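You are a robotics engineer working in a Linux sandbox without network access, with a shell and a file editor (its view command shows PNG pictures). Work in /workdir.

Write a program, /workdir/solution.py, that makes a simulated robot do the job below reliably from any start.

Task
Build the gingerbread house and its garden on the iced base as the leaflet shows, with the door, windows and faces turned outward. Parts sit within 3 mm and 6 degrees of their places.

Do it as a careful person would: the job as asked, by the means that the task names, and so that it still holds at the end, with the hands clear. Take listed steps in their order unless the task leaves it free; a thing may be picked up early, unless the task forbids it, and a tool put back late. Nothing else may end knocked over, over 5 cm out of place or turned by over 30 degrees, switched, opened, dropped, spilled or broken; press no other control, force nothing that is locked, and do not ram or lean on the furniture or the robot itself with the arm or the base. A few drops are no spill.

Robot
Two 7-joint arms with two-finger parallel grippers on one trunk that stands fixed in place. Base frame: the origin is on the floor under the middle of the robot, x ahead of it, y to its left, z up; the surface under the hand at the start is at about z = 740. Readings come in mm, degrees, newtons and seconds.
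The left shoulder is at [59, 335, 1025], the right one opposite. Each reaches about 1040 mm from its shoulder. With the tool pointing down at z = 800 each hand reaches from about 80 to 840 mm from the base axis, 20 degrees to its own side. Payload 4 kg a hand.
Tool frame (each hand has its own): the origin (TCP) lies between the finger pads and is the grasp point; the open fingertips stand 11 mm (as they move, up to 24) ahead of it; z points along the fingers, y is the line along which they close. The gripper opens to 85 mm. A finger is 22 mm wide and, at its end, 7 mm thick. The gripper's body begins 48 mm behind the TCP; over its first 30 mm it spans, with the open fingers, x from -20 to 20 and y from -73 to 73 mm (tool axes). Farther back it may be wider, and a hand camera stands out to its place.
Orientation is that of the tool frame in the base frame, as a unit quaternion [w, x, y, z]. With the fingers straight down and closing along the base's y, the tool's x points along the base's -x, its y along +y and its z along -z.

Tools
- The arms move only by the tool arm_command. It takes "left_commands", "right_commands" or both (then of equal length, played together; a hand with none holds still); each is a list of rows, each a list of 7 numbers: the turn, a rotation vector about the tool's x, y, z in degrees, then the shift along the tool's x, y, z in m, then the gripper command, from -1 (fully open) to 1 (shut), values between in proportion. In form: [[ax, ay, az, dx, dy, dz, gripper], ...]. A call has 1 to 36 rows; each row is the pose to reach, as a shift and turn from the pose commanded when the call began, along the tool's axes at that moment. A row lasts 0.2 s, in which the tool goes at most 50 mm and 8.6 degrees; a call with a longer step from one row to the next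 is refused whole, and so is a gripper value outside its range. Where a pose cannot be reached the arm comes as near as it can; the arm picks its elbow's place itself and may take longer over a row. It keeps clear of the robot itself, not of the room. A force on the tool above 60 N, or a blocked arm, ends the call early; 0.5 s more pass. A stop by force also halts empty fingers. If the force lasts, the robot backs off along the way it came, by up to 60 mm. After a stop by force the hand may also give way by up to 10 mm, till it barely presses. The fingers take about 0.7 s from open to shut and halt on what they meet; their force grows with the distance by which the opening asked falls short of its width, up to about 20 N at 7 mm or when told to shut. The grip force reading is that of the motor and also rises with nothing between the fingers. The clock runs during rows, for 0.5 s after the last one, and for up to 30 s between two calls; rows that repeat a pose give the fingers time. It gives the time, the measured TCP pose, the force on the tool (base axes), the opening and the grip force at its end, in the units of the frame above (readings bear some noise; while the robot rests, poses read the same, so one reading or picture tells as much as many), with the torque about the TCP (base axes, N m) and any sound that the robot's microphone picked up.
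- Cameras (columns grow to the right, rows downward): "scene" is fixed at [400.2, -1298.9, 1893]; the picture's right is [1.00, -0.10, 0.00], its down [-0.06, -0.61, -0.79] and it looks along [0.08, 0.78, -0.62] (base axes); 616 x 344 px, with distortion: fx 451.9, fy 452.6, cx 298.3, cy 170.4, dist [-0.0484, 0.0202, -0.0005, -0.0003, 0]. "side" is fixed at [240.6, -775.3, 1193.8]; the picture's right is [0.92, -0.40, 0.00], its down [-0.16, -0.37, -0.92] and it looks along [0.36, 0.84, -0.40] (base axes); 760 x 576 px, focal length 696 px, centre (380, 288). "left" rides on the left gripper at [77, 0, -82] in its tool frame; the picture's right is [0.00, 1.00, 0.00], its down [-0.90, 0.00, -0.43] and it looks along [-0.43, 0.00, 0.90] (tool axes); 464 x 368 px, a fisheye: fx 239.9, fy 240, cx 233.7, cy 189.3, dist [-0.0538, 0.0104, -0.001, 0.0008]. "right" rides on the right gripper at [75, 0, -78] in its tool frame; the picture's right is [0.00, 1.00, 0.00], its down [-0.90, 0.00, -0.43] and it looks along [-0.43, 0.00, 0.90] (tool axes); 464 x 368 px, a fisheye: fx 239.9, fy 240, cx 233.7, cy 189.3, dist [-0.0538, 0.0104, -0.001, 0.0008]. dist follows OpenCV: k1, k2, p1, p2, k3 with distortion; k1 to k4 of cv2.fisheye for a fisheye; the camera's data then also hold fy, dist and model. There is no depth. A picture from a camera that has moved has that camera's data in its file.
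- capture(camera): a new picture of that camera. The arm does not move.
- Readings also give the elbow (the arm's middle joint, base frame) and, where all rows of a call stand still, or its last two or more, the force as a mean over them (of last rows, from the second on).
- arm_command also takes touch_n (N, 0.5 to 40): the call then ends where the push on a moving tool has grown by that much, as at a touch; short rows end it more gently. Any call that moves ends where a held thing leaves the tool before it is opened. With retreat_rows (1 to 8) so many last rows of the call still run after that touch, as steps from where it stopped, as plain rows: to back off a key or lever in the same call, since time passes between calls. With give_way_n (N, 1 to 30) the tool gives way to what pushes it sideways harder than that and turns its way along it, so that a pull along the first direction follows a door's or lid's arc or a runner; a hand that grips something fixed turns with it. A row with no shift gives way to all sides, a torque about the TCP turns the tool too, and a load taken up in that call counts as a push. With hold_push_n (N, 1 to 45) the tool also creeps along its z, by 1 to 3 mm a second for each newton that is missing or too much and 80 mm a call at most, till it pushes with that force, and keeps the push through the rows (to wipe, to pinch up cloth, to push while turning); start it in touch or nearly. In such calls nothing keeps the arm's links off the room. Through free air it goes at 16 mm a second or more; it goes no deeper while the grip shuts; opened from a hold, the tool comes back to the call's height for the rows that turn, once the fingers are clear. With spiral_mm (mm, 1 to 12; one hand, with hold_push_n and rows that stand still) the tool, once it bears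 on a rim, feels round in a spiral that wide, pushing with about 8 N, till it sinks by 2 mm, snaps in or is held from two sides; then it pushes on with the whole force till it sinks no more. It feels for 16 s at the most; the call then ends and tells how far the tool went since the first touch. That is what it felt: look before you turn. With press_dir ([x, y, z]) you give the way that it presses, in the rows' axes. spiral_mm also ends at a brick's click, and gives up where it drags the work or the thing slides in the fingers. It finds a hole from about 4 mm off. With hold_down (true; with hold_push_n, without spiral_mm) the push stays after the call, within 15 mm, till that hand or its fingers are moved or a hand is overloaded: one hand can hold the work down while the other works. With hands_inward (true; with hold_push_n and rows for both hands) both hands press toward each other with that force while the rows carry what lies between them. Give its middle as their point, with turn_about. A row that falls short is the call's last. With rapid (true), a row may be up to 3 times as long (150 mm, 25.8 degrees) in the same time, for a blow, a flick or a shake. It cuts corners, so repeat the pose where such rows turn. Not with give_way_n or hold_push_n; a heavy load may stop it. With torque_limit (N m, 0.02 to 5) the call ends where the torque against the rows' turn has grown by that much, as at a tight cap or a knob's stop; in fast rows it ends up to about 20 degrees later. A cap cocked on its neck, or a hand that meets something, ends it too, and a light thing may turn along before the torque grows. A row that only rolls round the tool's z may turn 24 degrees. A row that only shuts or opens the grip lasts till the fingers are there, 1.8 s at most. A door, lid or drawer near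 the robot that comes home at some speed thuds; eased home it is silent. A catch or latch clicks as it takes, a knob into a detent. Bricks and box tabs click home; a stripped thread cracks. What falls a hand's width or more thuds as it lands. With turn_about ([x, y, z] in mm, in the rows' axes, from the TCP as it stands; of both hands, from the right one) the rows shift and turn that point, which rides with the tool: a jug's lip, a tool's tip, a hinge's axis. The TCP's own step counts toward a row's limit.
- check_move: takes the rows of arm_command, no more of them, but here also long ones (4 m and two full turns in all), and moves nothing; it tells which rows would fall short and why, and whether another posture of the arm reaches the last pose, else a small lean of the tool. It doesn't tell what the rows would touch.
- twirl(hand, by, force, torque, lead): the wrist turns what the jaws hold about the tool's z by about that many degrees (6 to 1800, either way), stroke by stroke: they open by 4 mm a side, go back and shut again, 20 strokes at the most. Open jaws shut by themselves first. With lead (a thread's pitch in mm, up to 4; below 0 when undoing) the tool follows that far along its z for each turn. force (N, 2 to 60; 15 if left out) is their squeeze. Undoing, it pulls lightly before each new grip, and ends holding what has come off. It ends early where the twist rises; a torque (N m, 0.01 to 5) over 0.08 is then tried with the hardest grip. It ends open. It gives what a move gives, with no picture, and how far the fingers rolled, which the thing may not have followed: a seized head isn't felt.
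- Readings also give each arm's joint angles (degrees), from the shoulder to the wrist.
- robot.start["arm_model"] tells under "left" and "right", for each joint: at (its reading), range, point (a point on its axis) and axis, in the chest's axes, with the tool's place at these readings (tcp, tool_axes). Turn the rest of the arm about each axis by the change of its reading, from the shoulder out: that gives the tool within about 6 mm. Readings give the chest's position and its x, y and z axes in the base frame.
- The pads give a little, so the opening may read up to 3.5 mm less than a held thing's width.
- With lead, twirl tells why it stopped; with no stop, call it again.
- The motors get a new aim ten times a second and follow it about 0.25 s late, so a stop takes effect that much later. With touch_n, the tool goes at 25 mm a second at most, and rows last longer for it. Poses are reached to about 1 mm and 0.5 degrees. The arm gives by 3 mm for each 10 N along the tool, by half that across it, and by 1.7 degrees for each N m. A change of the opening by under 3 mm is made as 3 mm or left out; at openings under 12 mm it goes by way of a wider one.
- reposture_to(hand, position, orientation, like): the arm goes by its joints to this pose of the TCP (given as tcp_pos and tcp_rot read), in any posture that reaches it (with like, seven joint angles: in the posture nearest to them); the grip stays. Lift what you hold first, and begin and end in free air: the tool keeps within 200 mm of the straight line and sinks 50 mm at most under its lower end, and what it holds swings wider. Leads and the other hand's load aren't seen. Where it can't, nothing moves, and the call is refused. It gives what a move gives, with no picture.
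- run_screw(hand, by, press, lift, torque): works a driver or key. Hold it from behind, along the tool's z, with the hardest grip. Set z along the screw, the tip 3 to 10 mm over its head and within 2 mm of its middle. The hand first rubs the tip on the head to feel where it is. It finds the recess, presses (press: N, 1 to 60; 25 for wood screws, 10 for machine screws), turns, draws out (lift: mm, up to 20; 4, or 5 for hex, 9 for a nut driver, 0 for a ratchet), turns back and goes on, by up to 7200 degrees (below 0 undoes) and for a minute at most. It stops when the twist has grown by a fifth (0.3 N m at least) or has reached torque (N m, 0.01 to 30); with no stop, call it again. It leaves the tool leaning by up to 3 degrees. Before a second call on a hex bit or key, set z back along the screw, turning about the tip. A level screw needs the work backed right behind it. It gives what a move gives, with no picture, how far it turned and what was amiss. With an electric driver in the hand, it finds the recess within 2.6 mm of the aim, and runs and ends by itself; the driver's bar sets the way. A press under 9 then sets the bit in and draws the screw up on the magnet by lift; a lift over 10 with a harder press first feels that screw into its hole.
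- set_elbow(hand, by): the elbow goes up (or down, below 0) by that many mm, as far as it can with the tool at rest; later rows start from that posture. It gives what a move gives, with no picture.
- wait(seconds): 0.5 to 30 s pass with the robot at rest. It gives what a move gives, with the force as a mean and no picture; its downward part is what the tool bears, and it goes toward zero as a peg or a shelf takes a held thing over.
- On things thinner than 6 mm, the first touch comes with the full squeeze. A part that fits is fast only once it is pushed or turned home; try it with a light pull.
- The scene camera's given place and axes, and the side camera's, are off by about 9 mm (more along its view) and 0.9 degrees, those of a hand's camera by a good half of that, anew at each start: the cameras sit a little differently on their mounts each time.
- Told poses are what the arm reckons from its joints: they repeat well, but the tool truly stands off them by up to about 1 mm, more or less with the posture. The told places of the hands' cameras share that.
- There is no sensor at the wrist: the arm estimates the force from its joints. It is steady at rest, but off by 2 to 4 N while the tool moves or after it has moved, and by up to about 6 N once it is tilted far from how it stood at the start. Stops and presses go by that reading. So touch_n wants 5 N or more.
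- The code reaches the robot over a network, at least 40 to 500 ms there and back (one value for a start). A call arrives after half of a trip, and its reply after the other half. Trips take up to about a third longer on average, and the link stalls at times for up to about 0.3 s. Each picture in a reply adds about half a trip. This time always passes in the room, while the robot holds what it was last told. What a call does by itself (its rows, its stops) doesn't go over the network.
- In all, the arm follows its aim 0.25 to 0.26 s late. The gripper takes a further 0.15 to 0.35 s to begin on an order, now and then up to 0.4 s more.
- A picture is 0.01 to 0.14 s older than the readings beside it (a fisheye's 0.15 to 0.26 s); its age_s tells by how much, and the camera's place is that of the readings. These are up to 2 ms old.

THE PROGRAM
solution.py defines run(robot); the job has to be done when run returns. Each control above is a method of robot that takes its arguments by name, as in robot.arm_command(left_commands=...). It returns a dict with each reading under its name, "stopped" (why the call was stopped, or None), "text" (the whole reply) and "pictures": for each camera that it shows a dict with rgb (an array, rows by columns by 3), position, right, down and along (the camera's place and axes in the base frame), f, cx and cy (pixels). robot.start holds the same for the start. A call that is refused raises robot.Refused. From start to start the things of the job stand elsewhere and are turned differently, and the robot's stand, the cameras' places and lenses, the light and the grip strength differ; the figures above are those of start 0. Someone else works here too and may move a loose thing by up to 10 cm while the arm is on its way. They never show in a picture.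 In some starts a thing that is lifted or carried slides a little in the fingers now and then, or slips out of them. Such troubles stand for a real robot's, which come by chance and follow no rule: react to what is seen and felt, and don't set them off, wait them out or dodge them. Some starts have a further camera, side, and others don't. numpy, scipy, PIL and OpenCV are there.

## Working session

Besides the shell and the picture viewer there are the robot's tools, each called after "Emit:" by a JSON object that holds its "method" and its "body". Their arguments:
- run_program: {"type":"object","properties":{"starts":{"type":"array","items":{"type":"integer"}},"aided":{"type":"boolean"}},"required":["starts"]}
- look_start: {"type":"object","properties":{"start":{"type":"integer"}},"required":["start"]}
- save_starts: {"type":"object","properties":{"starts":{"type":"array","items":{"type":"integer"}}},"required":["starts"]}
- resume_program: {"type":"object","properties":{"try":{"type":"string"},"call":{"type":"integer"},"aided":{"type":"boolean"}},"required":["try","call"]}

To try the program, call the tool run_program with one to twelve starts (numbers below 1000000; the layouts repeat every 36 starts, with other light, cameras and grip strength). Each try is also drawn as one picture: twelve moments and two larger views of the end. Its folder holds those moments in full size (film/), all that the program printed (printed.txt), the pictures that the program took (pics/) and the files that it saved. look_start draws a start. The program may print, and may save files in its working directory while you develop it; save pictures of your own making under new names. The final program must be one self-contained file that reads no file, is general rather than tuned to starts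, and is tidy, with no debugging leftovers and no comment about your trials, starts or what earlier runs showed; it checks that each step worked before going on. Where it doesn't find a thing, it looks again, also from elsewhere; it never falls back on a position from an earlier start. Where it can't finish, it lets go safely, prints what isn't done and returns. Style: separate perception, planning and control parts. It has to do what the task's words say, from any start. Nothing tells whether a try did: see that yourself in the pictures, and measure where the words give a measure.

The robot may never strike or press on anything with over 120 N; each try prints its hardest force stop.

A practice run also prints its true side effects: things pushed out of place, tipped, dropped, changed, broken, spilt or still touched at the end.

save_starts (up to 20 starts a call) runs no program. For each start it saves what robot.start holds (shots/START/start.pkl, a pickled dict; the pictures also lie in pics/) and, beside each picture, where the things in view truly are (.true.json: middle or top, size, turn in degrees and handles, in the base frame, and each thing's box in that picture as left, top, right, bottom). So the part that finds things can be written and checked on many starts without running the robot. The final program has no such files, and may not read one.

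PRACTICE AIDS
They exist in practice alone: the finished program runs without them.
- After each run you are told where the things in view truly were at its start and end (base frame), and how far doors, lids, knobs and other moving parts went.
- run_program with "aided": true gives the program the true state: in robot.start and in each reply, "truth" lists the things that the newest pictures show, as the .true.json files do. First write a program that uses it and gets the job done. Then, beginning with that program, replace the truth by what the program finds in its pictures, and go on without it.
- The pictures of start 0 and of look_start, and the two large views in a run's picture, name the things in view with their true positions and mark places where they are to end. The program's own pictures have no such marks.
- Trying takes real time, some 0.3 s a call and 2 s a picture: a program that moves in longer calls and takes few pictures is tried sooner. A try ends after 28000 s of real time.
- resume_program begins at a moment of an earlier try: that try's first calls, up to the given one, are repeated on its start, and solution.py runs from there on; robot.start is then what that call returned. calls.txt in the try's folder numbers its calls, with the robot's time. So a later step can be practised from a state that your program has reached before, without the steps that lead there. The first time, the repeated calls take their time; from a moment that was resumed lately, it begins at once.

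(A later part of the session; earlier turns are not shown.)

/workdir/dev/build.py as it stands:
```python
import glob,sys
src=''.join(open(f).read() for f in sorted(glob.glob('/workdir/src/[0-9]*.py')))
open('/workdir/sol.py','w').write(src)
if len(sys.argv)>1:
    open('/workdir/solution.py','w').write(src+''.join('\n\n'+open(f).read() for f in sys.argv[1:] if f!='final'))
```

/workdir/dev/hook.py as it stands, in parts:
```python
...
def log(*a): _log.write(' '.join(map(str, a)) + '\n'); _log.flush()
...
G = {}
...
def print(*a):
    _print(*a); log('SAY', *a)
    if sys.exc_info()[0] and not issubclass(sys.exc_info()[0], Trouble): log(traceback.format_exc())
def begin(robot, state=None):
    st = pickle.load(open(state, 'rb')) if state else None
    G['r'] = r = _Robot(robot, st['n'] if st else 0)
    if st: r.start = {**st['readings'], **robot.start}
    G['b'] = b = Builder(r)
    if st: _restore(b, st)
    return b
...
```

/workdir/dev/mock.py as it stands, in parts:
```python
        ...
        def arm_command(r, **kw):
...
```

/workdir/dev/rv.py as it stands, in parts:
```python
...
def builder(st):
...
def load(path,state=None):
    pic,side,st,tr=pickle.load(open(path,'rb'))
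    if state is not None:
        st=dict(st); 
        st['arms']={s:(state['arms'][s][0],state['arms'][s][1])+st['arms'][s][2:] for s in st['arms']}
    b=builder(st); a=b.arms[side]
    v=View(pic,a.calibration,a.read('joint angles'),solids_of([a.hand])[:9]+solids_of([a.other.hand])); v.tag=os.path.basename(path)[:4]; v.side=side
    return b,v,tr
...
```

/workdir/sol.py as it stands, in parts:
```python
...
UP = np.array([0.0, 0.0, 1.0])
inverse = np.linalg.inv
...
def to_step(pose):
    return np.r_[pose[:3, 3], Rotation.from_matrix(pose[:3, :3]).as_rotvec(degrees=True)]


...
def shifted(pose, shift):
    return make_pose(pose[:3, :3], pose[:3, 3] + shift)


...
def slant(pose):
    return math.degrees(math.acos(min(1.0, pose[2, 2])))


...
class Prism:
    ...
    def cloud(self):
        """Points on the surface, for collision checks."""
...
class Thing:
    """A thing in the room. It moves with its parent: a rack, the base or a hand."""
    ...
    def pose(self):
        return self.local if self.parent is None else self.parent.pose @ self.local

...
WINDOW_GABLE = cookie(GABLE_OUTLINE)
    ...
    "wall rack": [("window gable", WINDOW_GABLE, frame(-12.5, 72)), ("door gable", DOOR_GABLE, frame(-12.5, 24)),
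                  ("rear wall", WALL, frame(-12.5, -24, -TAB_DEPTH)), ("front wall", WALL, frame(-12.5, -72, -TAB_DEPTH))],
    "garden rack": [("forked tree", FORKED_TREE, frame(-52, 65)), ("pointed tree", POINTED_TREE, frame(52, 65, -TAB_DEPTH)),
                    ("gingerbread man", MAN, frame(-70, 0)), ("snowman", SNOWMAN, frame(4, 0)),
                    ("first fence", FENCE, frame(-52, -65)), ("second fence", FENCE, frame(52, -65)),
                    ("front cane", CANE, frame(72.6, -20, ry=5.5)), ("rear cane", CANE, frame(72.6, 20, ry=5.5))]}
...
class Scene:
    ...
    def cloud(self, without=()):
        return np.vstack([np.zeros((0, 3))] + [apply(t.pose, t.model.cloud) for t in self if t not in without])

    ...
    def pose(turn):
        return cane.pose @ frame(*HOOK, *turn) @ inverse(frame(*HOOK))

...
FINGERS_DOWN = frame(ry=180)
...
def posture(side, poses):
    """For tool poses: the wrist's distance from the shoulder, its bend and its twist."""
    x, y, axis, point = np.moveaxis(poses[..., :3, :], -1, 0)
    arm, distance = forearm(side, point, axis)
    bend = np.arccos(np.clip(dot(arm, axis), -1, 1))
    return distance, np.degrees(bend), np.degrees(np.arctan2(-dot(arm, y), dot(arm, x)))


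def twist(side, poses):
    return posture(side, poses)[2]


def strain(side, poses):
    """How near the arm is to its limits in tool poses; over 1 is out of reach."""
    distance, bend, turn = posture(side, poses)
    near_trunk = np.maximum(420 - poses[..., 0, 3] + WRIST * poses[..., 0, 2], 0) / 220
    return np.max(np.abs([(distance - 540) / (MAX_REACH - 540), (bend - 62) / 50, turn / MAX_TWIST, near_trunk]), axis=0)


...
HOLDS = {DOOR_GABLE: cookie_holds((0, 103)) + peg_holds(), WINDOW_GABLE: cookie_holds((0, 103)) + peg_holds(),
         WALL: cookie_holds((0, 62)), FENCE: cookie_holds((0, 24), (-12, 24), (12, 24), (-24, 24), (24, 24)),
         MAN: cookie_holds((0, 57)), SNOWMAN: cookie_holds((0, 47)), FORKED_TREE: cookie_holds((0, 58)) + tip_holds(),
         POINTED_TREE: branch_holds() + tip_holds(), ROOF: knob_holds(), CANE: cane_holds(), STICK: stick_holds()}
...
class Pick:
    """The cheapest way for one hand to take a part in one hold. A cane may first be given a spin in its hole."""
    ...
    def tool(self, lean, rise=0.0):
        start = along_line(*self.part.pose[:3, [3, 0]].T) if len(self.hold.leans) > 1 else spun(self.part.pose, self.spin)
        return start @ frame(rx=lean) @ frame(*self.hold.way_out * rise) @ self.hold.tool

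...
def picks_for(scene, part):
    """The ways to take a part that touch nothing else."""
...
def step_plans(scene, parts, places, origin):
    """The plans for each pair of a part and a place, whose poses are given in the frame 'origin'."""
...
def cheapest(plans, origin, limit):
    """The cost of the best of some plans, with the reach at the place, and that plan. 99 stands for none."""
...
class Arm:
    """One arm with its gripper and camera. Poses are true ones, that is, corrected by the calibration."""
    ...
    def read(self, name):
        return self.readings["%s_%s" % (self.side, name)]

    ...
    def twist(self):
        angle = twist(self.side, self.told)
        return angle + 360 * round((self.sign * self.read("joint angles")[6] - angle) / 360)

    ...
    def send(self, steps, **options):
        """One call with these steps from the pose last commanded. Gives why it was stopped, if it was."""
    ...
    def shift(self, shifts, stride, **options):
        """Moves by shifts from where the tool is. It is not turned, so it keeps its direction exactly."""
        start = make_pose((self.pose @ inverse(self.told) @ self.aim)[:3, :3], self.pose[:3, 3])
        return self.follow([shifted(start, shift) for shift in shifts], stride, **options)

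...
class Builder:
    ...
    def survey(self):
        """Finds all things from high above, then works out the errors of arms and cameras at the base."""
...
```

View /workdir/v/a.png

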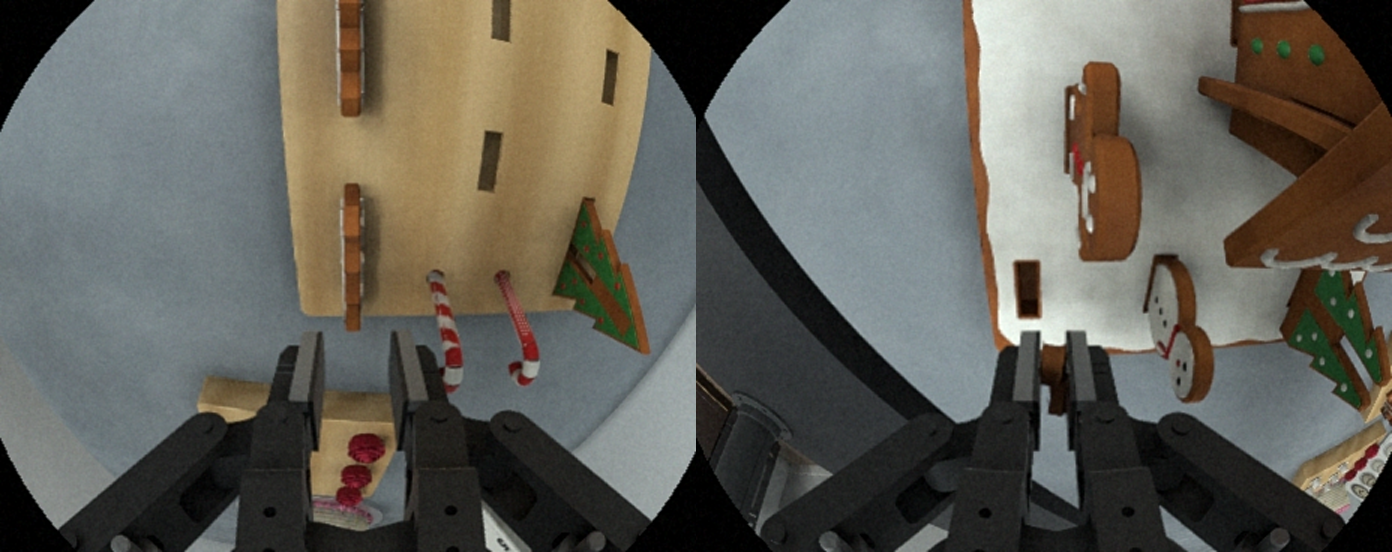

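```bash
cd /workdir; cp solution.py dev/sol_063.py; cat > solution.py <<'E'
def run(robot):
    def grip(w):
        r = robot.arm_command(right_commands=[[0,0,0,0,0,0,1-2*w/85]]*2)
        print(w, r['time_s'], r['right_gripper_width'], r['right_finger_force'], r['right_ft_force'], r['right_ft_torque'], 'crash' in r['text'])
    print(robot.start['time_s'], robot.start['right_gripper_width'], robot.start['right_ft_force'])
    for w in (8.0, 23, 7.4, 23, 7.0, 23, 6.7, 23, 6.4, 23, 6.4, 23, 6.4): grip(w)
E
grep -E "grip [0-9]+ \w+ 6\.[34]" runs/063_start120/log.txt | awk '{print $2}' | while read n; do awk -v n=$n '$1==n-1{a=$2} $1==n{printf "%.1f ", $2-a}' runs/063_start120/calls.txt; done
```

```text
1.5 1.5 1.4 1.4 1.4 1.5 1.4 1.4 1.5 1.4 1.4 2.2 
```

Emit:
{"method": "resume_program", "body": {"try": "runs/063_start120", "call": 342}}

```text
start 120: the program ran to its end; ended at 906 s after 13 calls; force stops 0; side effects: gb fence1 is still touched; picture: runs/064_start120/film.png
truly, at the start (base frame, mm): iced gingerbread base middle [554.0, 72.0, 756.0], turned -99.0 degrees; gingerbread wall middle [598.0, 386.0, 783.0], turned -92.0 degrees; gingerbread wall middle [646.0, 384.0, 783.0], turned -92.0 degrees; gingerbread door gable middle [694.0, 382.0, 813.0], turned -92.0 degrees; gingerbread window gable middle [742.0, 381.0, 813.0], turned -92.0 degrees; gingerbread fence middle [618.0, -200.0, 770.0], turned -83.0 degrees; gingerbread fence middle [631.0, -304.0, 770.0], turned -83.0 degrees; gingerbread man middle [680.0, -175.0, 787.0], turned -83.0 degrees; snowman cookie middle [690.0, -249.0, 781.0], turned -83.0 degrees; forked tree cookie middle [747.0, -184.0, 790.0], turned -83.0 degrees; pointed tree cookie middle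 [760.0, -288.0, 794.0], turned -83.0 degrees; gingerbread roof middle [434.0, 357.0, 753.0], turned -101.0 degrees; candy cane middle [679.0, -330.0, 784.0], turned -83.0 degrees; gingerbread roof middle [417.0, -205.0, 753.0], turned -88.0 degrees; candy cane middle [719.0, -325.0, 784.0], turned -83.0 degrees; wall cookie rack middle [670.0, 371.0, 749.0], turned -92.0 degrees
truly, at the end (base frame, mm): iced gingerbread base middle [444.0, 100.0, 748.0], turned -115.0 degrees; gingerbread wall middle [468.0, 67.0, 793.0], turned -25.0 degrees; gingerbread wall middle [510.0, 158.0, 793.0], turned 155.0 degrees; gingerbread door gable middle [443.0, 133.0, 811.0], turned -115.0 degrees; gingerbread window gable middle [534.0, 91.0, 811.0], turned 65.0 degrees; gingerbread fence middle [618.0, -200.0, 770.0], turned -83.0 degrees; gingerbread fence middle [632.0, -303.0, 770.0], turned -83.0 degrees; gingerbread man middle [361.0, 94.0, 785.0], turned -115.0 degrees; snowman cookie middle [368.0, 19.0, 779.0], turned -115.0 degrees; forked tree cookie middle [445.0, -17.0, 788.0], turned -115.0 degrees; pointed tree cookie middle [760.0, -288.0, 794.0], turned -83.0 degrees; gingerbread roof middle [509.0, 157.0, 854.0], turned 65.0 degrees; candy cane middle [680.0, -331.0, 783.0], turned -83.0 degrees; gingerbread roof middle [468.0, 67.0, 854.0], turned -115.0 degrees; candy cane middle [719.0, -326.0, 783.0], turned -83.0 degrees; peppermint stick middle [489.0, 112.0, 884.0], turned -115.0 degrees
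886.2 23.1 [2.1, 0.1, 0.4]
8.0 887.7 8.7 0.0 [2.2, 0.0, 0.1] [0.02, 0.3, 0.15] False
23 889.2 22.8 0.0 [2.0, 0.0, 0.4] [0.04, 0.26, 0.15] False
7.4 890.6 7.2 0.0 [2.1, 0.1, 0.3] [0.01, 0.29, 0.16] False
23 892.1 23.1 0.1 [2.2, 0.2, 0.3] [0.0, 0.3, 0.16] False
7.0 893.6 7.2 0.5 [1.6, 0.3, 0.1] [-0.01, 0.33, 0.14] False
23 895.2 23.1 0.1 [2.4, 0.1, -0.2] [0.03, 0.33, 0.13] False
6.7 896.7 6.9 2.9 [2.0, -0.1, 0.2] [0.07, 0.32, 0.11] False
23 898.2 22.8 0.0 [2.4, 0.3, 0.1] [0.04, 0.29, 0.11] False
6.4 899.6 7.2 4.2 [2.0, 0.2, -0.7] [0.02, 0.27, 0.1] False
23 901.1 22.8 0.1 [2.1, 0.1, -0.5] [0.03, 0.25, 0.1] False
6.4 902.8 6.9 4.9 [2.4, -0.1, -0.8] [0.08, 0.34, 0.11] False
23 904.2 22.8 0.0 [2.6, 0.1, -0.6] [0.06, 0.34, 0.11] False
6.4 905.7 6.9 5.3 [2.8, 0.0, -0.6] [0.07, 0.36, 0.1] False
```

```bash
cd /workdir; sed -i 's/for w in (.*): grip/for w in (6.4, 23): grip/' solution.py; tail -1 solution.py
```

```text
    for w in (6.4, 23): grip(w)
```

Emit:
{"method": "resume_program", "body": {"try": "runs/063_start120", "call": 342}}

```text
start 120: the program ran to its end; ended at 890 s after 2 calls; force stops 0; side effects: gb fence1 broken; picture: runs/065_start120/film.png
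truly, at the start (base frame, mm): iced gingerbread base middle [554.0, 72.0, 756.0], turned -99.0 degrees; gingerbread wall middle [598.0, 386.0, 783.0], turned -92.0 degrees; gingerbread wall middle [646.0, 384.0, 783.0], turned -92.0 degrees; gingerbread door gable middle [694.0, 382.0, 813.0], turned -92.0 degrees; gingerbread window gable middle [742.0, 381.0, 813.0], turned -92.0 degrees; gingerbread fence middle [618.0, -200.0, 770.0], turned -83.0 degrees; gingerbread fence middle [631.0, -304.0, 770.0], turned -83.0 degrees; gingerbread man middle [680.0, -175.0, 787.0], turned -83.0 degrees; snowman cookie middle [690.0, -249.0, 781.0], turned -83.0 degrees; forked tree cookie middle [747.0, -184.0, 790.0], turned -83.0 degrees; pointed tree cookie middle [760.0, -288.0, 794.0], turned -83.0 degrees; gingerbread roof middle [434.0, 357.0, 753.0], turned -101.0 degrees; candy cane middle [679.0, -330.0, 784.0], turned -83.0 degrees; gingerbread roof middle [417.0, -205.0, 753.0], turned -88.0 degrees; candy cane middle [719.0, -325.0, 784.0], turned -83.0 degrees; wall cookie rack middle [670.0, 371.0, 749.0], turned -92.0 degrees
truly, at the end (base frame, mm): iced gingerbread base middle [444.0, 100.0, 748.0], turned -115.0 degrees; gingerbread wall middle [468.0, 67.0, 793.0], turned -25.0 degrees; gingerbread wall middle [510.0, 158.0, 793.0], turned 155.0 degrees; gingerbread door gable middle [443.0, 133.0, 811.0], turned -115.0 degrees; gingerbread window gable middle [534.0, 91.0, 811.0], turned 65.0 degrees; gingerbread fence middle [618.0, -200.0, 770.0], turned -83.0 degrees; gingerbread fence middle [-7954.0, 9897.0, -59988.0], turned -83.0 degrees; gingerbread man middle [361.0, 94.0, 785.0], turned -115.0 degrees; snowman cookie middle [368.0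, 19.0, 779.0], turned -115.0 degrees; forked tree cookie middle [445.0, -17.0, 788.0], turned -115.0 degrees; pointed tree cookie middle [759.0, -288.0, 794.0], turned -83.0 degrees; gingerbread roof middle [509.0, 157.0, 854.0], turned 65.0 degrees; candy cane middle [679.0, -332.0, 783.0], turned -83.0 degrees; gingerbread roof middle [468.0, 67.0, 854.0], turned -115.0 degrees; candy cane middle [718.0, -327.0, 783.0], turned -83.0 degrees; peppermint stick middle [489.0, 112.0, 884.0], turned -115.0 degrees
886.2 23.1 [2.1, 0.1, 0.4]
6.4 888.4 9.6 22.2 [2.4, 0.5, 0.4] [-0.06, 0.26, 0.08] True
23 889.9 23.7 0.0 [2.1, 0.5, 0.2] [-0.06, 0.22, 0.1] False
```

```bash
cd /workdir; sed -i 's/for w in (.*): grip/for w in (6.6, 23, 6.4): grip/' solution.py; tail -1 solution.py
```

```text
    for w in (6.6, 23, 6.4): grip(w)
```

Emit:
{"method": "resume_program", "body": {"try": "runs/063_start120", "call": 342}}

```text
start 120: the program ran to its end; ended at 892 s after 3 calls; force stops 0; side effects: gb fence1 broken; bit~0/4 is still touched; bit~0/6 is still touched; picture: runs/066_start120/film.png
truly, at the start (base frame, mm): iced gingerbread base middle [554.0, 72.0, 756.0], turned -99.0 degrees; gingerbread wall middle [598.0, 386.0, 783.0], turned -92.0 degrees; gingerbread wall middle [646.0, 384.0, 783.0], turned -92.0 degrees; gingerbread door gable middle [694.0, 382.0, 813.0], turned -92.0 degrees; gingerbread window gable middle [742.0, 381.0, 813.0], turned -92.0 degrees; gingerbread fence middle [618.0, -200.0, 770.0], turned -83.0 degrees; gingerbread fence middle [631.0, -304.0, 770.0], turned -83.0 degrees; gingerbread man middle [680.0, -175.0, 787.0], turned -83.0 degrees; snowman cookie middle [690.0, -249.0, 781.0], turned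 -83.0 degrees; forked tree cookie middle [747.0, -184.0, 790.0], turned -83.0 degrees; pointed tree cookie middle [760.0, -288.0, 794.0], turned -83.0 degrees; gingerbread roof middle [434.0, 357.0, 753.0], turned -101.0 degrees; candy cane middle [679.0, -330.0, 784.0], turned -83.0 degrees; gingerbread roof middle [417.0, -205.0, 753.0], turned -88.0 degrees; candy cane middle [719.0, -325.0, 784.0], turned -83.0 degrees; wall cookie rack middle [670.0, 371.0, 749.0], turned -92.0 degrees
truly, at the end (base frame, mm): iced gingerbread base middle [444.0, 100.0, 748.0], turned -115.0 degrees; gingerbread wall middle [468.0, 67.0, 793.0], turned -25.0 degrees; gingerbread wall middle [510.0, 158.0, 793.0], turned 155.0 degrees; gingerbread door gable middle [443.0, 133.0, 811.0], turned -115.0 degrees; gingerbread window gable middle [534.0, 91.0, 811.0], turned 65.0 degrees; gingerbread fence middle [617.0, -200.0, 770.0], turned -84.0 degrees; gingerbread fence middle [-7954.0, 9897.0, -59988.0], turned -83.0 degrees; gingerbread man middle [361.0, 94.0, 785.0], turned -115.0 degrees; snowman cookie middle [368.0, 19.0, 779.0], turned -115.0 degrees; forked tree cookie middle [445.0, -17.0, 788.0], turned -115.0 degrees; pointed tree cookie middle [757.0, -288.0, 794.0], turned -84.0 degrees; gingerbread roof middle [509.0, 157.0, 854.0], turned 65.0 degrees; candy cane middle [677.0, -332.0, 783.0], turned -83.0 degrees; gingerbread roof middle [468.0, 67.0, 854.0], turned -115.0 degrees; candy cane middle [717.0, -327.0, 783.0], turned -84.0 degrees; peppermint stick middle [489.0, 112.0, 884.0], turned -115.0 degrees
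886.2 23.1 [2.1, 0.1, 0.4]
6.6 888.4 9.6 22.2 [2.4, 0.5, 0.4] [-0.06, 0.26, 0.08] True
23 889.9 23.7 0.0 [2.1, 0.5, 0.2] [-0.06, 0.22, 0.1] False
6.4 891.5 7.5 31.8 [1.5, 1.4, 2.3] [-0.04, 0.23, -0.05] False
```

```bash
cd /workdir; sed -i 's/for w in (.*): grip/for w in (23, 19, 23, 6.4): grip/' solution.py; tail -1 solution.py
```

```text
    for w in (23, 19, 23, 6.4): grip(w)
```

Emit:
{"method": "resume_program", "body": {"try": "runs/063_start120", "call": 342}}

```text
start 120: the program ran to its end; ended at 891 s after 4 calls; force stops 0; side effects: gb fence1 is still touched; picture: runs/067_start120/film.png
truly, at the start (base frame, mm): iced gingerbread base middle [554.0, 72.0, 756.0], turned -99.0 degrees; gingerbread wall middle [598.0, 386.0, 783.0], turned -92.0 degrees; gingerbread wall middle [646.0, 384.0, 783.0], turned -92.0 degrees; gingerbread door gable middle [694.0, 382.0, 813.0], turned -92.0 degrees; gingerbread window gable middle [742.0, 381.0, 813.0], turned -92.0 degrees; gingerbread fence middle [618.0, -200.0, 770.0], turned -83.0 degrees; gingerbread fence middle [631.0, -304.0, 770.0], turned -83.0 degrees; gingerbread man middle [680.0, -175.0, 787.0], turned -83.0 degrees; snowman cookie middle [690.0, -249.0, 781.0], turned -83.0 degrees; forked tree cookie middle [747.0, -184.0, 790.0], turned -83.0 degrees; pointed tree cookie middle [760.0, -288.0, 794.0], turned -83.0 degrees; gingerbread roof middle [434.0, 357.0, 753.0], turned -101.0 degrees; candy cane middle [679.0, -330.0, 784.0], turned -83.0 degrees; gingerbread roof middle [417.0, -205.0, 753.0], turned -88.0 degrees; candy cane middle [719.0, -325.0, 784.0], turned -83.0 degrees; wall cookie rack middle [670.0, 371.0, 749.0], turned -92.0 degrees
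truly, at the end (base frame, mm): iced gingerbread base middle [444.0, 100.0, 748.0], turned -115.0 degrees; gingerbread wall middle [468.0, 67.0, 793.0], turned -25.0 degrees; gingerbread wall middle [510.0, 158.0, 793.0], turned 155.0 degrees; gingerbread door gable middle [443.0, 133.0, 811.0], turned -115.0 degrees; gingerbread window gable middle [534.0, 91.0, 811.0], turned 65.0 degrees; gingerbread fence middle [618.0, -200.0, 770.0], turned -83.0 degrees; gingerbread fence middle [632.0, -303.0, 770.0], turned -83.0 degrees; gingerbread man middle [361.0, 94.0, 785.0], turned -115.0 degrees; snowman cookie middle [368.0, 19.0, 779.0], turned -115.0 degrees; forked tree cookie middle [445.0, -17.0, 788.0], turned -115.0 degrees; pointed tree cookie middle [760.0, -288.0, 794.0], turned -83.0 degrees; gingerbread roof middle [509.0, 157.0, 854.0], turned 65.0 degrees; candy cane middle [680.0, -331.0, 784.0], turned -83.0 degrees; gingerbread roof middle [468.0, 67.0, 854.0], turned -115.0 degrees; candy cane middle [719.0, -326.0, 784.0], turned -83.0 degrees; peppermint stick middle [489.0, 112.0, 884.0], turned -115.0 degrees
886.2 23.1 [2.1, 0.1, 0.4]
23 887.3 23.1 0.0 [2.0, 0.1, 0.3] [0.01, 0.28, 0.16] False
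19 888.6 19.2 0.0 [2.1, 0.1, 0.4] [0.02, 0.29, 0.15] False
23 889.6 23.1 0.0 [2.0, 0.1, 0.1] [0.01, 0.27, 0.15] False
6.4 891.1 7.2 0.7 [1.2, 0.0, 0.3] [0.01, 0.28, 0.18] False
```

```bash
cd /workdir; cat > dev/m_grip.py <<'E'
def main(robot):
    b = begin(robot)
    b.survey()
    rng = np.random.default_rng(1)
    Arm.grasp = lambda arm, hold: True
    for name in ("first fence", "second fence", "gingerbread man", "snowman", "front wall", "rear wall", "door gable"):
        part = b.scene[name]; parent, local = part.parent, part.local
        picks = [p for p in picks_for(b.scene, part) if p.hold.by_faces and p.lean == 0]
        if not picks: continue
        pick = min(picks, key=lambda p: p.cost)
        try: b.pick(pick)
        except Trouble as t: log('skip', name, t); continue
        arm = b.arms[pick.side]; arm.load = None; part.parent, part.local = parent, local
        y = 0.0
        for k in range(TRIALS):
            to = rng.uniform(-SPAN, SPAN)
            arm.send([np.zeros(6), np.array([0, to - y, 0, 0, 0, 0.0]), np.array([0, to - y, 0, 0, 0, 0.0])]); y = to
            way = METHODS[k % len(METHODS)]; out = []
            for w in way:
                t = G['r'].t; arm.asked = w; arm.send([np.zeros(6)] * 2)
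                out += [arm.opening, arm.read('finger_force'), round(G['r'].t - t, 1)]
                broke = 'crash' in arm.readings['text']
                if broke: break
            log('TRIAL', name.replace(' ', '_'), k % len(METHODS), round(y, 2), int(broke), round(float(np.array(arm.read('ft_force')) @ arm.pose[:3, 1]), 1), *out)
            arm.asked = 23
            if broke: break
        arm.grip(23); arm.shift([UP * 50], 10)
E
echo "TRIALS, SPAN, METHODS = 70, 2.5, [(6.4,)]" > dev/m_cfg.py; python dev/build.py dev/hook.py dev/m_grip.py dev/m_cfg.py
```

```text
(no output)
```

Emit:
{"method": "run_program", "body": {"starts": [132,130]}}

```text
start 132: the program ran to its end; ended at 1362 s after 858 calls; force stops 0; side effects: gb fence1 broken; picture: runs/068_start132/film.png
truly, at the start (base frame, mm): iced gingerbread base middle [479.0, 15.0, 748.0], turned -160.0 degrees; gingerbread wall middle [644.0, 379.0, 783.0], turned -84.0 degrees; gingerbread wall middle [692.0, 384.0, 783.0], turned -84.0 degrees; gingerbread door gable middle [740.0, 388.0, 813.0], turned -84.0 degrees; gingerbread window gable middle [788.0, 393.0, 813.0], turned -84.0 degrees; gingerbread fence middle [589.0, -267.0, 770.0], turned -80.0 degrees; gingerbread fence middle [607.0, -370.0, 770.0], turned -80.0 degrees; gingerbread man middle [650.0, -238.0, 787.0], turned -80.0 degrees; snowman cookie middle [663.0, -312.0, 781.0], turned -80.0 degrees; forked tree cookie middle [717.0, -245.0, 790.0], turned -80.0 degrees; pointed tree cookie middle [735.0, -347.0, 794.0], turned -80.0 degrees; gingerbread roof middle [460.0, 295.0, 753.0], turned 74.0 degrees; candy cane middle [657.0, -394.0, 784.0], turned -80.0 degrees; gingerbread roof middle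 [335.0, -248.0, 753.0], turned -53.0 degrees; candy cane middle [696.0, -387.0, 784.0], turned -80.0 degrees; peppermint stick middle [550.0, 79.0, 761.0], turned -116.0 degrees
truly, at the end (base frame, mm): iced gingerbread base middle [479.0, 15.0, 748.0], turned -160.0 degrees; gingerbread wall middle [647.0, 380.0, 783.0], turned -84.0 degrees; gingerbread wall middle [694.0, 384.0, 783.0], turned -84.0 degrees; gingerbread door gable middle [742.0, 388.0, 813.0], turned -84.0 degrees; gingerbread window gable middle [789.0, 393.0, 813.0], turned -84.0 degrees; gingerbread fence middle [587.0, -269.0, 770.0], turned -79.0 degrees; gingerbread fence middle [-7954.0, 9847.0, -59988.0], turned -79.0 degrees; gingerbread man middle [648.0, -239.0, 787.0], turned -79.0 degrees; snowman cookie middle [661.0, -313.0, 781.0], turned -79.0 degrees; forked tree cookie middle [715.0, -245.0, 790.0], turned -79.0 degrees; pointed tree cookie middle [734.0, -346.0, 794.0], turned -79.0 degrees; gingerbread roof middle [460.0, 295.0, 753.0], turned 74.0 degrees; candy cane middle [664.0, -395.0, 782.0], turned -64.0 degrees; gingerbread roof middle [335.0, -248.0, 753.0], turned -53.0 degrees; candy cane middle [689.0, -390.0, 782.0], turned -95.0 degrees; peppermint stick middle [550.0, 79.0, 761.0], turned -116.0 degrees

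start 130: the program ran to its end; ended at 1496 s after 909 calls; force stops 0; side effects: none; picture: runs/068_start130/film.png
truly, at the start (base frame, mm): iced gingerbread base middle [482.0, -42.0, 748.0], turned -179.0 degrees; gingerbread wall middle [620.0, 299.0, 783.0], turned -91.0 degrees; gingerbread wall middle [668.0, 299.0, 783.0], turned -91.0 degrees; gingerbread door gable middle [716.0, 298.0, 813.0], turned -91.0 degrees; gingerbread window gable middle [763.0, 297.0, 813.0], turned -91.0 degrees; gingerbread fence middle [633.0, -284.0, 770.0], turned -85.0 degrees; gingerbread fence middle [642.0, -387.0, 770.0], turned -85.0 degrees; gingerbread man middle [696.0, -260.0, 787.0], turned -85.0 degrees; snowman cookie middle [703.0, -335.0, 781.0], turned -85.0 degrees; forked tree cookie middle [763.0, -273.0, 790.0], turned -85.0 degrees; pointed tree cookie middle [772.0, -376.0, 794.0], turned -85.0 degrees; gingerbread roof middle [471.0, 322.0, 753.0], turned -42.0 degrees; candy cane middle [690.0, -416.0, 784.0], turned -85.0 degrees; gingerbread roof middle [490.0, -308.0, 753.0], turned 76.0 degrees; candy cane middle [730.0, -412.0, 784.0], turned -85.0 degrees; peppermint stick middle [514.0, 123.0, 745.0], turned -54.0 degrees
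truly, at the end (base frame, mm): iced gingerbread base middle [482.0, -42.0, 748.0], turned -179.0 degrees; gingerbread wall middle [618.0, 298.0, 783.0], turned -91.0 degrees; gingerbread wall middle [667.0, 298.0, 783.0], turned -91.0 degrees; gingerbread door gable middle [714.0, 298.0, 813.0], turned -91.0 degrees; gingerbread window gable middle [763.0, 297.0, 813.0], turned -91.0 degrees; gingerbread fence middle [632.0, -285.0, 770.0], turned -85.0 degrees; gingerbread fence middle [642.0, -387.0, 770.0], turned -85.0 degrees; gingerbread man middle [695.0, -261.0, 787.0], turned -85.0 degrees; snowman cookie middle [702.0, -336.0, 781.0], turned -85.0 degrees; forked tree cookie middle [762.0, -273.0, 790.0], turned -85.0 degrees; pointed tree cookie middle [771.0, -375.0, 794.0], turned -84.0 degrees; gingerbread roof middle [471.0, 322.0, 753.0], turned -42.0 degrees; candy cane middle [697.0, -417.0, 782.0], turned -70.0 degrees; gingerbread roof middle [490.0, -308.0, 753.0], turned 76.0 degrees; candy cane middle [724.0, -414.0, 783.0], turned -95.0 degrees; peppermint stick middle [514.0, 123.0, 745.0], turned -54.0 degrees
```

```bash
cd /workdir; cat > dev/t96.py <<'E'
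import glob,sys,numpy as np,collections
R=[(d[-3:],l.split()[1],list(map(float,l.split()[2:]))) for r in sys.argv[1:] for d in sorted(glob.glob('runs/%s*'%r)) for l in open(d+'/log.txt') if l.startswith('TRIAL')]
g=collections.defaultdict(list)
for d,n,v in R: g[n,int(v[0])].append(v)
for k,v in sorted(g.items()):
    f=np.array([x[-2] for x in v]); print(k,len(v),'broke',sum(x[2] for x in v),np.percentile(f,[10,25,50,75,90,100]).round(1),'weak %.2f'%(f<1.7).mean())
for i,(d,n,v) in enumerate(R):
    if v[2] or max(v[5::3])>7.5: print(d,n,v,'prev',R[i-1][2][1])
E
python dev/t96.py 068; python - <<'E'
import glob,numpy as np
R=np.array([list(map(float,l.split()[2:])) for d in sorted(glob.glob('/workdir/runs/068*')) for l in open(d+'/log.txt') if l.startswith('TRIAL')])
print(np.unique(R[:,4],return_counts=True)); print(np.unique(R[:,6],return_counts=True)); print(np.histogram(R[:,5],np.arange(0,10,.5))[0])
for lo in np.arange(-2.5,2.5,1): s=(R[:,1]>lo)&(R[:,1]<lo+1); print(lo,s.sum(),R[s,5].mean().round(1),R[s,3].mean().round(1))
E
```

```text
('door_gable', 0) 140 broke 0.0 [2.6 2.9 3.6 4.6 4.8 6.7] weak 0.00
('first_fence', 0) 140 broke 0.0 [2.9 3.3 4.  5.6 5.9 6.5] weak 0.01
('front_wall', 0) 140 broke 0.0 [2.7 3.1 3.6 5.4 5.8 6.8] weak 0.02
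('gingerbread_man', 0) 140 broke 0.0 [2.7 3.  3.8 5.  5.3 5.7] weak 0.01
('second_fence', 0) 112 broke 1.0 [ 2.8  3.1  3.4  5.2  5.6 37. ] weak 0.05
('snowman', 0) 140 broke 0.0 [2.7 3.2 4.2 5.5 5.8 6.3] weak 0.00
132 second_fence [0.0, -2.13, 1.0, -0.5, 8.5, 37.0, 1.8] prev -1.22
(array([6.8, 6.9, 7.1, 7.2, 7.5, 7.6, 8.5]), array([230, 279, 140, 159,   2,   1,   1]))
(array([1.2, 1.3, 1.4, 1.5, 1.6, 1.7, 1.8, 1.9]), array([  4,  79, 366, 232,  80,  31,  12,   8]))
[  3   3   3   3  20 131 203  66  26  94 120 108  28   3   0   0   0   0
   0]
-2.5 170 4.4 1.2
-1.5 173 3.9 0.2
-0.5 150 4.0 -0.1
0.5 160 4.0 -0.3
1.5 153 4.2 -1.2
```

```bash
cd /workdir; cat > dev/t97.py <<'E'
from dev.rv import *
b=builder(pickle.load(open('runs/063_start135/s093.pkl','rb')))
part=b.scene['window gable']; print(to_step(part.pose)); cloud=b.scene.cloud(without=[part])
for h in HOLDS[WINDOW_GABLE]:
    pk=Pick('left',part,h,cloud); s=to_step(h.tool@FINGERS_DOWN).round()
    if h.by_faces:
        o=[posture('left',np.array([pk.tool(l,r) for r in (0,15)])) for l in (-6,6,-8,8)]
        print(s,[x[0].round().tolist() for x in o], o[0][1].round(), o[0][2].round())
    elif pk.cost<99: print('peg',s,round(pk.cost,1),posture('left',pk.tool(0)))
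E
python -m dev.t97; grep -l "hold \[ *-\?[34][0-9]\.[0-9]* *-\?[0-9.]* *1[12][0-9]" runs/0[4-6]*/log.txt; for f in $(grep -l "hold \[ *-\?[34][0-9]\.[0-9]* *-\?[0-9.]* *1[12][0-9]" runs/0*/log.txt); do echo $f; grep -A14 "hold \[ *-\?[34][0-9]\.[0-9]* *-\?[0-9.]* *1[12][0-9]" $f | grep -E "grip|SAY|!!" | head -5 | cut -c1-100; done; python - <<'E'
import glob,json
for k in range(36):
    T=json.load(open(sorted(glob.glob('/workdir/shots/%d/pics/*scene.true.json'%k))[0])); T=T if isinstance(T,list) else T.get('things',T)
    for t in T:
        if 'window' in t['name']:
            x,y,_=t['centre']; d=((x-59)**2+(abs(y)-335)**2)**.5
            if d>725: print(k,t['centre'],t['yaw'],round(d))
E
```

```text
[821.15 391.25 758.     0.     0.   -90.09]
[ -0.   0. 115.   0.  -0.   0.] [[823.0, 828.0], [737.0, 738.0], [837.0, 842.0], [722.0, 723.0]] [102. 103.] [-87. -87.]
[  0.  -0. 115.   0.  -0. 180.] [[823.0, 828.0], [737.0, 738.0], [837.0, 842.0], [722.0, 723.0]] [102. 103.] [93. 93.]
[ -3.   0. 115.   0. -12.   0.] [[829.0, 833.0], [744.0, 746.0], [842.0, 847.0], [730.0, 731.0]] [102. 103.] [-85. -85.]
[ -3.  -0. 115. -19.  -0. 179.] [[829.0, 833.0], [744.0, 746.0], [842.0, 847.0], [730.0, 731.0]] [102. 103.] [95. 95.]
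[  3.   0. 115.   0.  12.   0.] [[819.0, 824.0], [734.0, 735.0], [833.0, 838.0], [719.0, 720.0]] [101. 102.] [-90. -90.]
[  3.  -0. 115.  19.   0. 179.] [[819.0, 824.0], [734.0, 735.0], [833.0, 838.0], [719.0, 720.0]] [101. 102.] [90. 90.]
[ -5.   0. 114.   0. -24.   0.] [[835.0, 839.0], [756.0, 757.0], [848.0, 853.0], [742.0, 743.0]] [103. 104.] [-83. -84.]
[ -5.  -0. 114. -37.  -0. 176.] [[835.0, 839.0], [756.0, 757.0], [848.0, 853.0], [742.0, 743.0]] [103. 104.] [97. 96.]
[  5.   0. 114.   0.  24.   0.] [[817.0, 821.0], [736.0, 737.0], [830.0, 835.0], [722.0, 722.0]] [102. 103.] [-92. -92.]
[  5.  -0. 114.  37.   0. 176.] [[817.0, 821.0], [736.0, 737.0], [830.0, 835.0], [722.0, 722.0]] [102. 103.] [88. 88.]
[ -7.   0. 113.   0. -35.   0.] [[842.0, 845.0], [769.0, 770.0], [854.0, 858.0], [757.0, 757.0]] [105. 106.] [-81. -82.]
[ -7.  -0. 113. -54.  -0. 172.] [[842.0, 845.0], [769.0, 770.0], [854.0, 858.0], [757.0, 757.0]] [105. 106.] [99. 98.]
[  7.   0. 113.   0.  35.   0.] [[816.0, 820.0], [741.0, 742.0], [829.0, 832.0], [729.0, 729.0]] [102. 103.] [-94. -94.]
[  7.  -0. 113.  54.   0. 172.] [[816.0, 820.0], [741.0, 742.0], [829.0, 832.0], [729.0, 729.0]] [102. 103.] [86. 86.]
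peg [ 41.  -6. 122. -21.  42. -90.] 5.6 (np.float64(708.8782637128016), np.float64(81.3371431620884), np.float64(-21.91042039423234))
peg [ 41.  -6. 122.  41.  20.  81.] 8.5 (np.float64(708.8782637128016), np.float64(81.33714316208838), np.float64(158.08957960576768))
peg [ 40. -10. 121. -13.  50. -93.] 5.0 (np.float64(651.4425345335528), np.float64(65.93469907985977), np.float64(-37.59145998025146))
peg [ 40. -10. 121.  48.  13.  77.] 5.5 (np.float64(651.4425345335528), np.float64(65.93469907985975), np.float64(142.40854001974856))
peg [-40. -10. 121. -13. -50.  93.] 5.7 (np.float64(689.4564092188509), np.float64(65.84668846626505), np.float64(-153.89075989158698))
peg [-40. -10. 121.  48. -13. -77.] 5.2 (np.float64(689.4564092188513), np.float64(65.84668846626514), np.float64(26.109240108412983))
runs/050_start47/log.txt
runs/051_start100/log.txt
runs/051_start83/log.txt
runs/051_start99/log.txt
runs/056_start119/log.txt
runs/059_start122/log.txt
runs/063_start135/log.txt
runs/050_start47/log.txt
  grip 96 left 17.2 17.9 1.4
  grip 97 left 30 30.1 0.1
  grip 98 left 17.13 17.9 2.8
runs/051_start100/log.txt
  grip 124 left 17.2 18.0 0.7
  grip 125 left 30 30.0 0.1
  grip 126 left 17.13 18.0 2.2
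runs/051_start83/log.txt
  grip 94 left 17.2 18.0 1.0
  grip 95 left 30 29.9 0.1
  grip 96 left 17.13 18.0 2.3
runs/051_start99/log.txt
  grip 95 left 17.2 18.1 3.4
SAY Stopped: the window gable has fallen over. Not done: window gable, right wall, left wall, right 
runs/056_start119/log.txt
  grip 105 left 17.2 17.9 2.3
runs/059_start122/log.txt
  grip 66 left 17.2 18.0 3.1
runs/063_start135/log.txt
  grip 98 left 17.2 18.4 2.0
SAY Stopped: the window gable has fallen over. Not done: window gable, right wall, left wall, right 
4 [801.0, 338.0, 813.0] -86.0 742
6 [800.0, 418.0, 813.0] -85.0 746
11 [845.0, 338.0, 813.0] -88.0 786
14 [805.0, 332.0, 813.0] -91.0 746
18 [807.0, 309.0, 813.0] -95.0 748
21 [790.0, 337.0, 813.0] -92.0 731
23 [800.0, 427.0, 813.0] -98.0 747
24 [788.0, 393.0, 813.0] -84.0 731
25 [803.0, 472.0, 813.0] -94.0 757
27 [819.0, 392.0, 813.0] -90.0 762
28 [801.0, 206.0, 813.0] -93.0 753
31 [797.0, 329.0, 813.0] -91.0 738
32 [790.0, 372.0, 813.0] -98.0 732
```

```bash
cd /workdir; python - <<'E'
import pickle,numpy as np,collections
R=pickle.load(open('dev/grips.pkl','rb'))
g=collections.defaultdict(list)
for r in R:
    if r[1] and 'stick' in r[1] and r[3]<9.9 and r[5]>0.5: g[r[0][:3]+r[0][9:]].append((r[3],r[4],r[5]))
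print(' | '.join('%s %s'%(k,' '.join('%.1f/%.1f/%.0f'%x for x in v)) for k,v in list(g.items())[-48:]))
g=collections.defaultdict(list)
for r in R:
    if r[1] and 'stick' not in r[1] and 'roof' not in r[1] and 'cane' not in r[1] and 6.1<r[3]<6.45 and r[0]>'045': g[r[1].split()[-1] if 'snow' not in r[1] else 'snowman', r[3]==6.4].append(r[5])
for k,v in sorted(g.items()): print(k,len(v),np.percentile(v,[10,50,90]).round(1))
print([r[3:6] for r in R if r[3] and 39<r[3]<39.7 and r[1] and 'tree' in r[1]])
E
```

```text
05183 7.2/9.7/6 7.2/9.7/7 | 05184 4.5/9.4/17 4.5/9.4/10 4.5/9.4/12 4.5/9.4/12 4.5/9.4/13 4.5/9.4/17 4.5/9.4/17 | 05192 4.5/9.5/18 4.5/9.2/24 | 05198 7.2/9.5/4 7.2/9.2/12 | 05199 7.2/9.1/19 | 05272 7.2/9.1/18 | 05392 7.2/9.5/6 | 056108 7.2/9.5/8 7.2/9.1/8 | 056110 7.2/9.6/6 7.2/9.2/15 | 056111 7.2/9.7/6 7.2/9.7/8 7.2/8.5/23 | 056112 7.2/8.8/21 | 056113 7.2/9.6/6 7.2/9.3/17 | 056114 7.2/9.6/5 7.2/9.6/7 | 056115 7.2/9.3/20 7.2/9.3/9 | 056116 7.2/9.6/6 7.2/9.6/5 | 056117 7.2/9.5/8 | 056118 7.2/9.2/21 7.2/9.2/8 | 056119 7.2/9.8/6 7.2/9.8/5 7.2/9.0/21 | 059109 7.2/9.7/13 | 059117 7.2/9.5/9 7.2/9.1/21 | 059121 7.2/9.5/7 7.2/9.2/18 | 059122 7.2/9.5/7 7.2/9.2/18 | 059123 7.2/9.7/9 7.2/9.7/7 | 059124 7.2/9.4/20 7.2/9.4/19 | 059127 7.2/9.5/7 7.2/9.1/22 | 059128 7.2/9.1/13 7.2/9.1/14 | 059129 7.2/9.6/5 | 060108 7.2/9.5/8 | 060112 7.2/9.6/20 7.2/9.6/18 7.2/9.2/9 | 060120 7.2/9.3/23 7.2/9.3/24 7.2/9.3/22 7.2/9.3/10 | 060125 7.2/10.0/6 7.2/9.2/12 | 060128 7.2/9.1/13 | 061108 7.2/9.5/8 7.2/9.1/18 | 061112 7.2/9.2/22 7.2/9.2/9 | 061123 7.2/9.2/10 7.2/8.5/22 | 061126 7.2/9.7/4 7.2/9.7/5 | 061127 7.2/9.5/7 7.2/9.1/10 | 061128 7.2/9.1/13 7.2/9.1/13 | 062112 7.2/9.2/9 | 063108 7.2/9.5/7 7.2/9.5/8 | 063120 7.2/9.3/21 7.2/9.3/23 | 063125 7.2/9.7/6 7.2/9.7/4 | 063130 7.2/9.7/7 | 063131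 7.2/9.7/6 7.2/9.1/16 | 063132 7.2/9.5/11 7.2/8.5/24 | 063133 7.2/9.7/5 7.2/9.2/11 | 063134 7.2/9.6/6 7.2/9.6/5 | 063135 7.2/9.2/11
('fence', False) 55 [1.2 2.4 3.2]
('fence', True) 80 [0.1 1.6 4. ]
('gable', False) 53 [1.  2.3 3.3]
('gable', True) 97 [0.2 2.4 4.9]
('man', False) 29 [0.8 2.2 3.2]
('man', True) 43 [0.1 1.9 4.4]
('snowman', False) 26 [1.1 2.4 3.4]
('snowman', True) 44 [0.  1.8 3.7]
('tree', False) 50 [1.1 2.1 3.5]
('tree', True) 73 [0.  1.7 4.5]
('wall', False) 58 [1.3 2.1 3.1]
('wall', True) 92 [0.1 1.7 3.9]
[(39.6, 41.5, 5.4), (39.6, 41.5, 3.8), (39.6, 41.6, 5.0), (39.6, 42.0, 5.2), (39.6, 41.7, 4.8), (39.6, 41.6, 3.6), (39.6, 41.6, 4.7), (39.6, 41.6, 3.5)]
```

```bash
cd /workdir; cat > dev/t98.py <<'E'
from dev.rv import *
for run,call in (('063_start135',93),('056_start119',None),('059_start122',None)):
    if call is None: call=int([l for l in open('runs/%s/log.txt'%run) if l.startswith('PICK window')][0].split()[5])
    b=builder(pickle.load(open('runs/%s/s%03d.pkl'%(run,call),'rb')))
    part=b.scene['window gable']; places=b.steps[1]
    plans=step_plans(b.scene,[part],places,b.base.pose)
    print(run)
    for plan in plans[part,places[0]]:
        c=cheapest([plan],b.base.pose,1.0)[0]
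        if c>=99: continue
        pk=plan.pick; arm=b.arms[pk.side]; tool=pk.tool(pk.lean,0); l0=part.local,part.parent
        load=Thing('x',part.model,inverse(pk.hold.tool)); end=b.base.pose@plan.tools[1]; cloud=b.scene.cloud(without=[part])
        for planner in (route,low_route):
            w=np.array(planner(pk.side,shifted(tool,UP*15),pk.twist,end,(18,17),load,cloud)); L=w@load.local
            print('  ',round(c,1),to_step(pk.hold.tool@FINGERS_DOWN).round(),planner.__name__,'twist %.0f..%.0f'%(pk.twist,twist(pk.side,end)),'slant',max(round(slant(p)) for p in L),'strain %.2f'%strain(pk.side,w).max(),'zmax',L[:,2,3].max().round(),'first',(L[1:3,:3,3]-L[0,:3,3]).round().tolist())
E
python -m dev.t98
```

```text
063_start135
   6.1 [-40. -10. 121. -13. -50.  93.] route twist -154..-9 slant 78 strain 0.95 zmax 852.0 first [[-1.0, -3.0, 11.0], [-3.0, -7.0, 11.0]]
   6.1 [-40. -10. 121. -13. -50.  93.] low_route twist -154..-9 slant 36 strain 1.02 zmax 805.0 first [[-3.0, -7.0, 0.0], [-6.0, -13.0, 0.0]]
056_start119
   8.8 [ 40. -10. 121.  48.  13.  77.] route twist 149..-6 slant 46 strain 1.02 zmax 851.0 first [[-1.0, -9.0, 11.0], [-3.0, -17.0, 10.0]]
   8.8 [ 40. -10. 121.  48.  13.  77.] low_route twist 149..-6 slant 48 strain 1.02 zmax 813.0 first [[-2.0, -8.0, -0.0], [-4.0, -17.0, 8.0]]
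059_start122
   5.7 [  0.  -0. 115.   0.  -0. 180.] route twist 87..16 slant 6 strain 1.00 zmax 912.0 first [[-8.0, -6.0, 12.0], [-15.0, -13.0, 12.0]]
   5.7 [  0.  -0. 115.   0.  -0. 180.] low_route twist 87..16 slant 6 strain 0.99 zmax 845.0 first [[-5.0, -8.0, 8.0], [-10.0, -17.0, 8.0]]
   12.1 [ -3.   0. 115.   0. -12.   0.] route twist -86..-158 slant 6 strain 1.02 zmax 912.0 first [[-8.0, -6.0, 12.0], [-16.0, -13.0, 12.0]]
   12.1 [ -3.   0. 115.   0. -12.   0.] low_route twist -86..-158 slant 6 strain 1.01 zmax 845.0 first [[-5.0, -8.0, 8.0], [-10.0, -17.0, 8.0]]
   7.9 [ -3.  -0. 115. -19.  -0. 179.] route twist 94..22 slant 6 strain 1.02 zmax 912.0 first [[-8.0, -6.0, 12.0], [-16.0, -13.0, 12.0]]
   7.9 [ -3.  -0. 115. -19.  -0. 179.] low_route twist 94..22 slant 6 strain 1.01 zmax 845.0 first [[-5.0, -8.0, 8.0], [-10.0, -17.0, 8.0]]
   6.7 [  3.  -0. 115.  19.   0. 179.] route twist 81..13 slant 6 strain 1.01 zmax 912.0 first [[-8.0, -6.0, 12.0], [-16.0, -13.0, 12.0]]
   6.7 [  3.  -0. 115.  19.   0. 179.] low_route twist 81..13 slant 6 strain 1.00 zmax 845.0 first [[-5.0, -8.0, 8.0], [-10.0, -17.0, 8.0]]
   6.4 [ 41.  -6. 122. -21.  42. -90.] route twist -25..-78 slant 5 strain 1.11 zmax 912.0 first [[-8.0, -7.0, 12.0], [-16.0, -13.0, 12.0]]
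   6.4 [ 41.  -6. 122. -21.  42. -90.] low_route twist -25..-78 slant 0 strain 0.95 zmax 845.0 first [[-5.0, -8.0, -0.0], [-10.0, -17.0, 8.0]]
   7.6 [ 41.  -6. 122.  41.  20.  81.] route twist 155..102 slant 5 strain 1.11 zmax 912.0 first [[-8.0, -7.0, 12.0], [-16.0, -13.0, 12.0]]
   7.6 [ 41.  -6. 122.  41.  20.  81.] low_route twist 155..102 slant 0 strain 0.97 zmax 845.0 first [[-5.0, -8.0, -0.0], [-10.0, -17.0, 8.0]]
   5.5 [ 40. -10. 121. -13.  50. -93.] route twist -40..-83 slant 6 strain 0.96 zmax 912.0 first [[-8.0, -7.0, 12.0], [-16.0, -13.0, 12.0]]
   5.5 [ 40. -10. 121. -13.  50. -93.] low_route twist -40..-83 slant 0 strain 0.85 zmax 845.0 first [[-5.0, -8.0, -0.0], [-10.0, -17.0, 8.0]]
   5.9 [ 40. -10. 121.  48.  13.  77.] route twist 140..97 slant 6 strain 0.96 zmax 912.0 first [[-8.0, -7.0, 12.0], [-16.0, -13.0, 12.0]]
   5.9 [ 40. -10. 121.  48.  13.  77.] low_route twist 140..97 slant 0 strain 0.87 zmax 845.0 first [[-5.0, -8.0, -0.0], [-10.0, -17.0, 8.0]]
```

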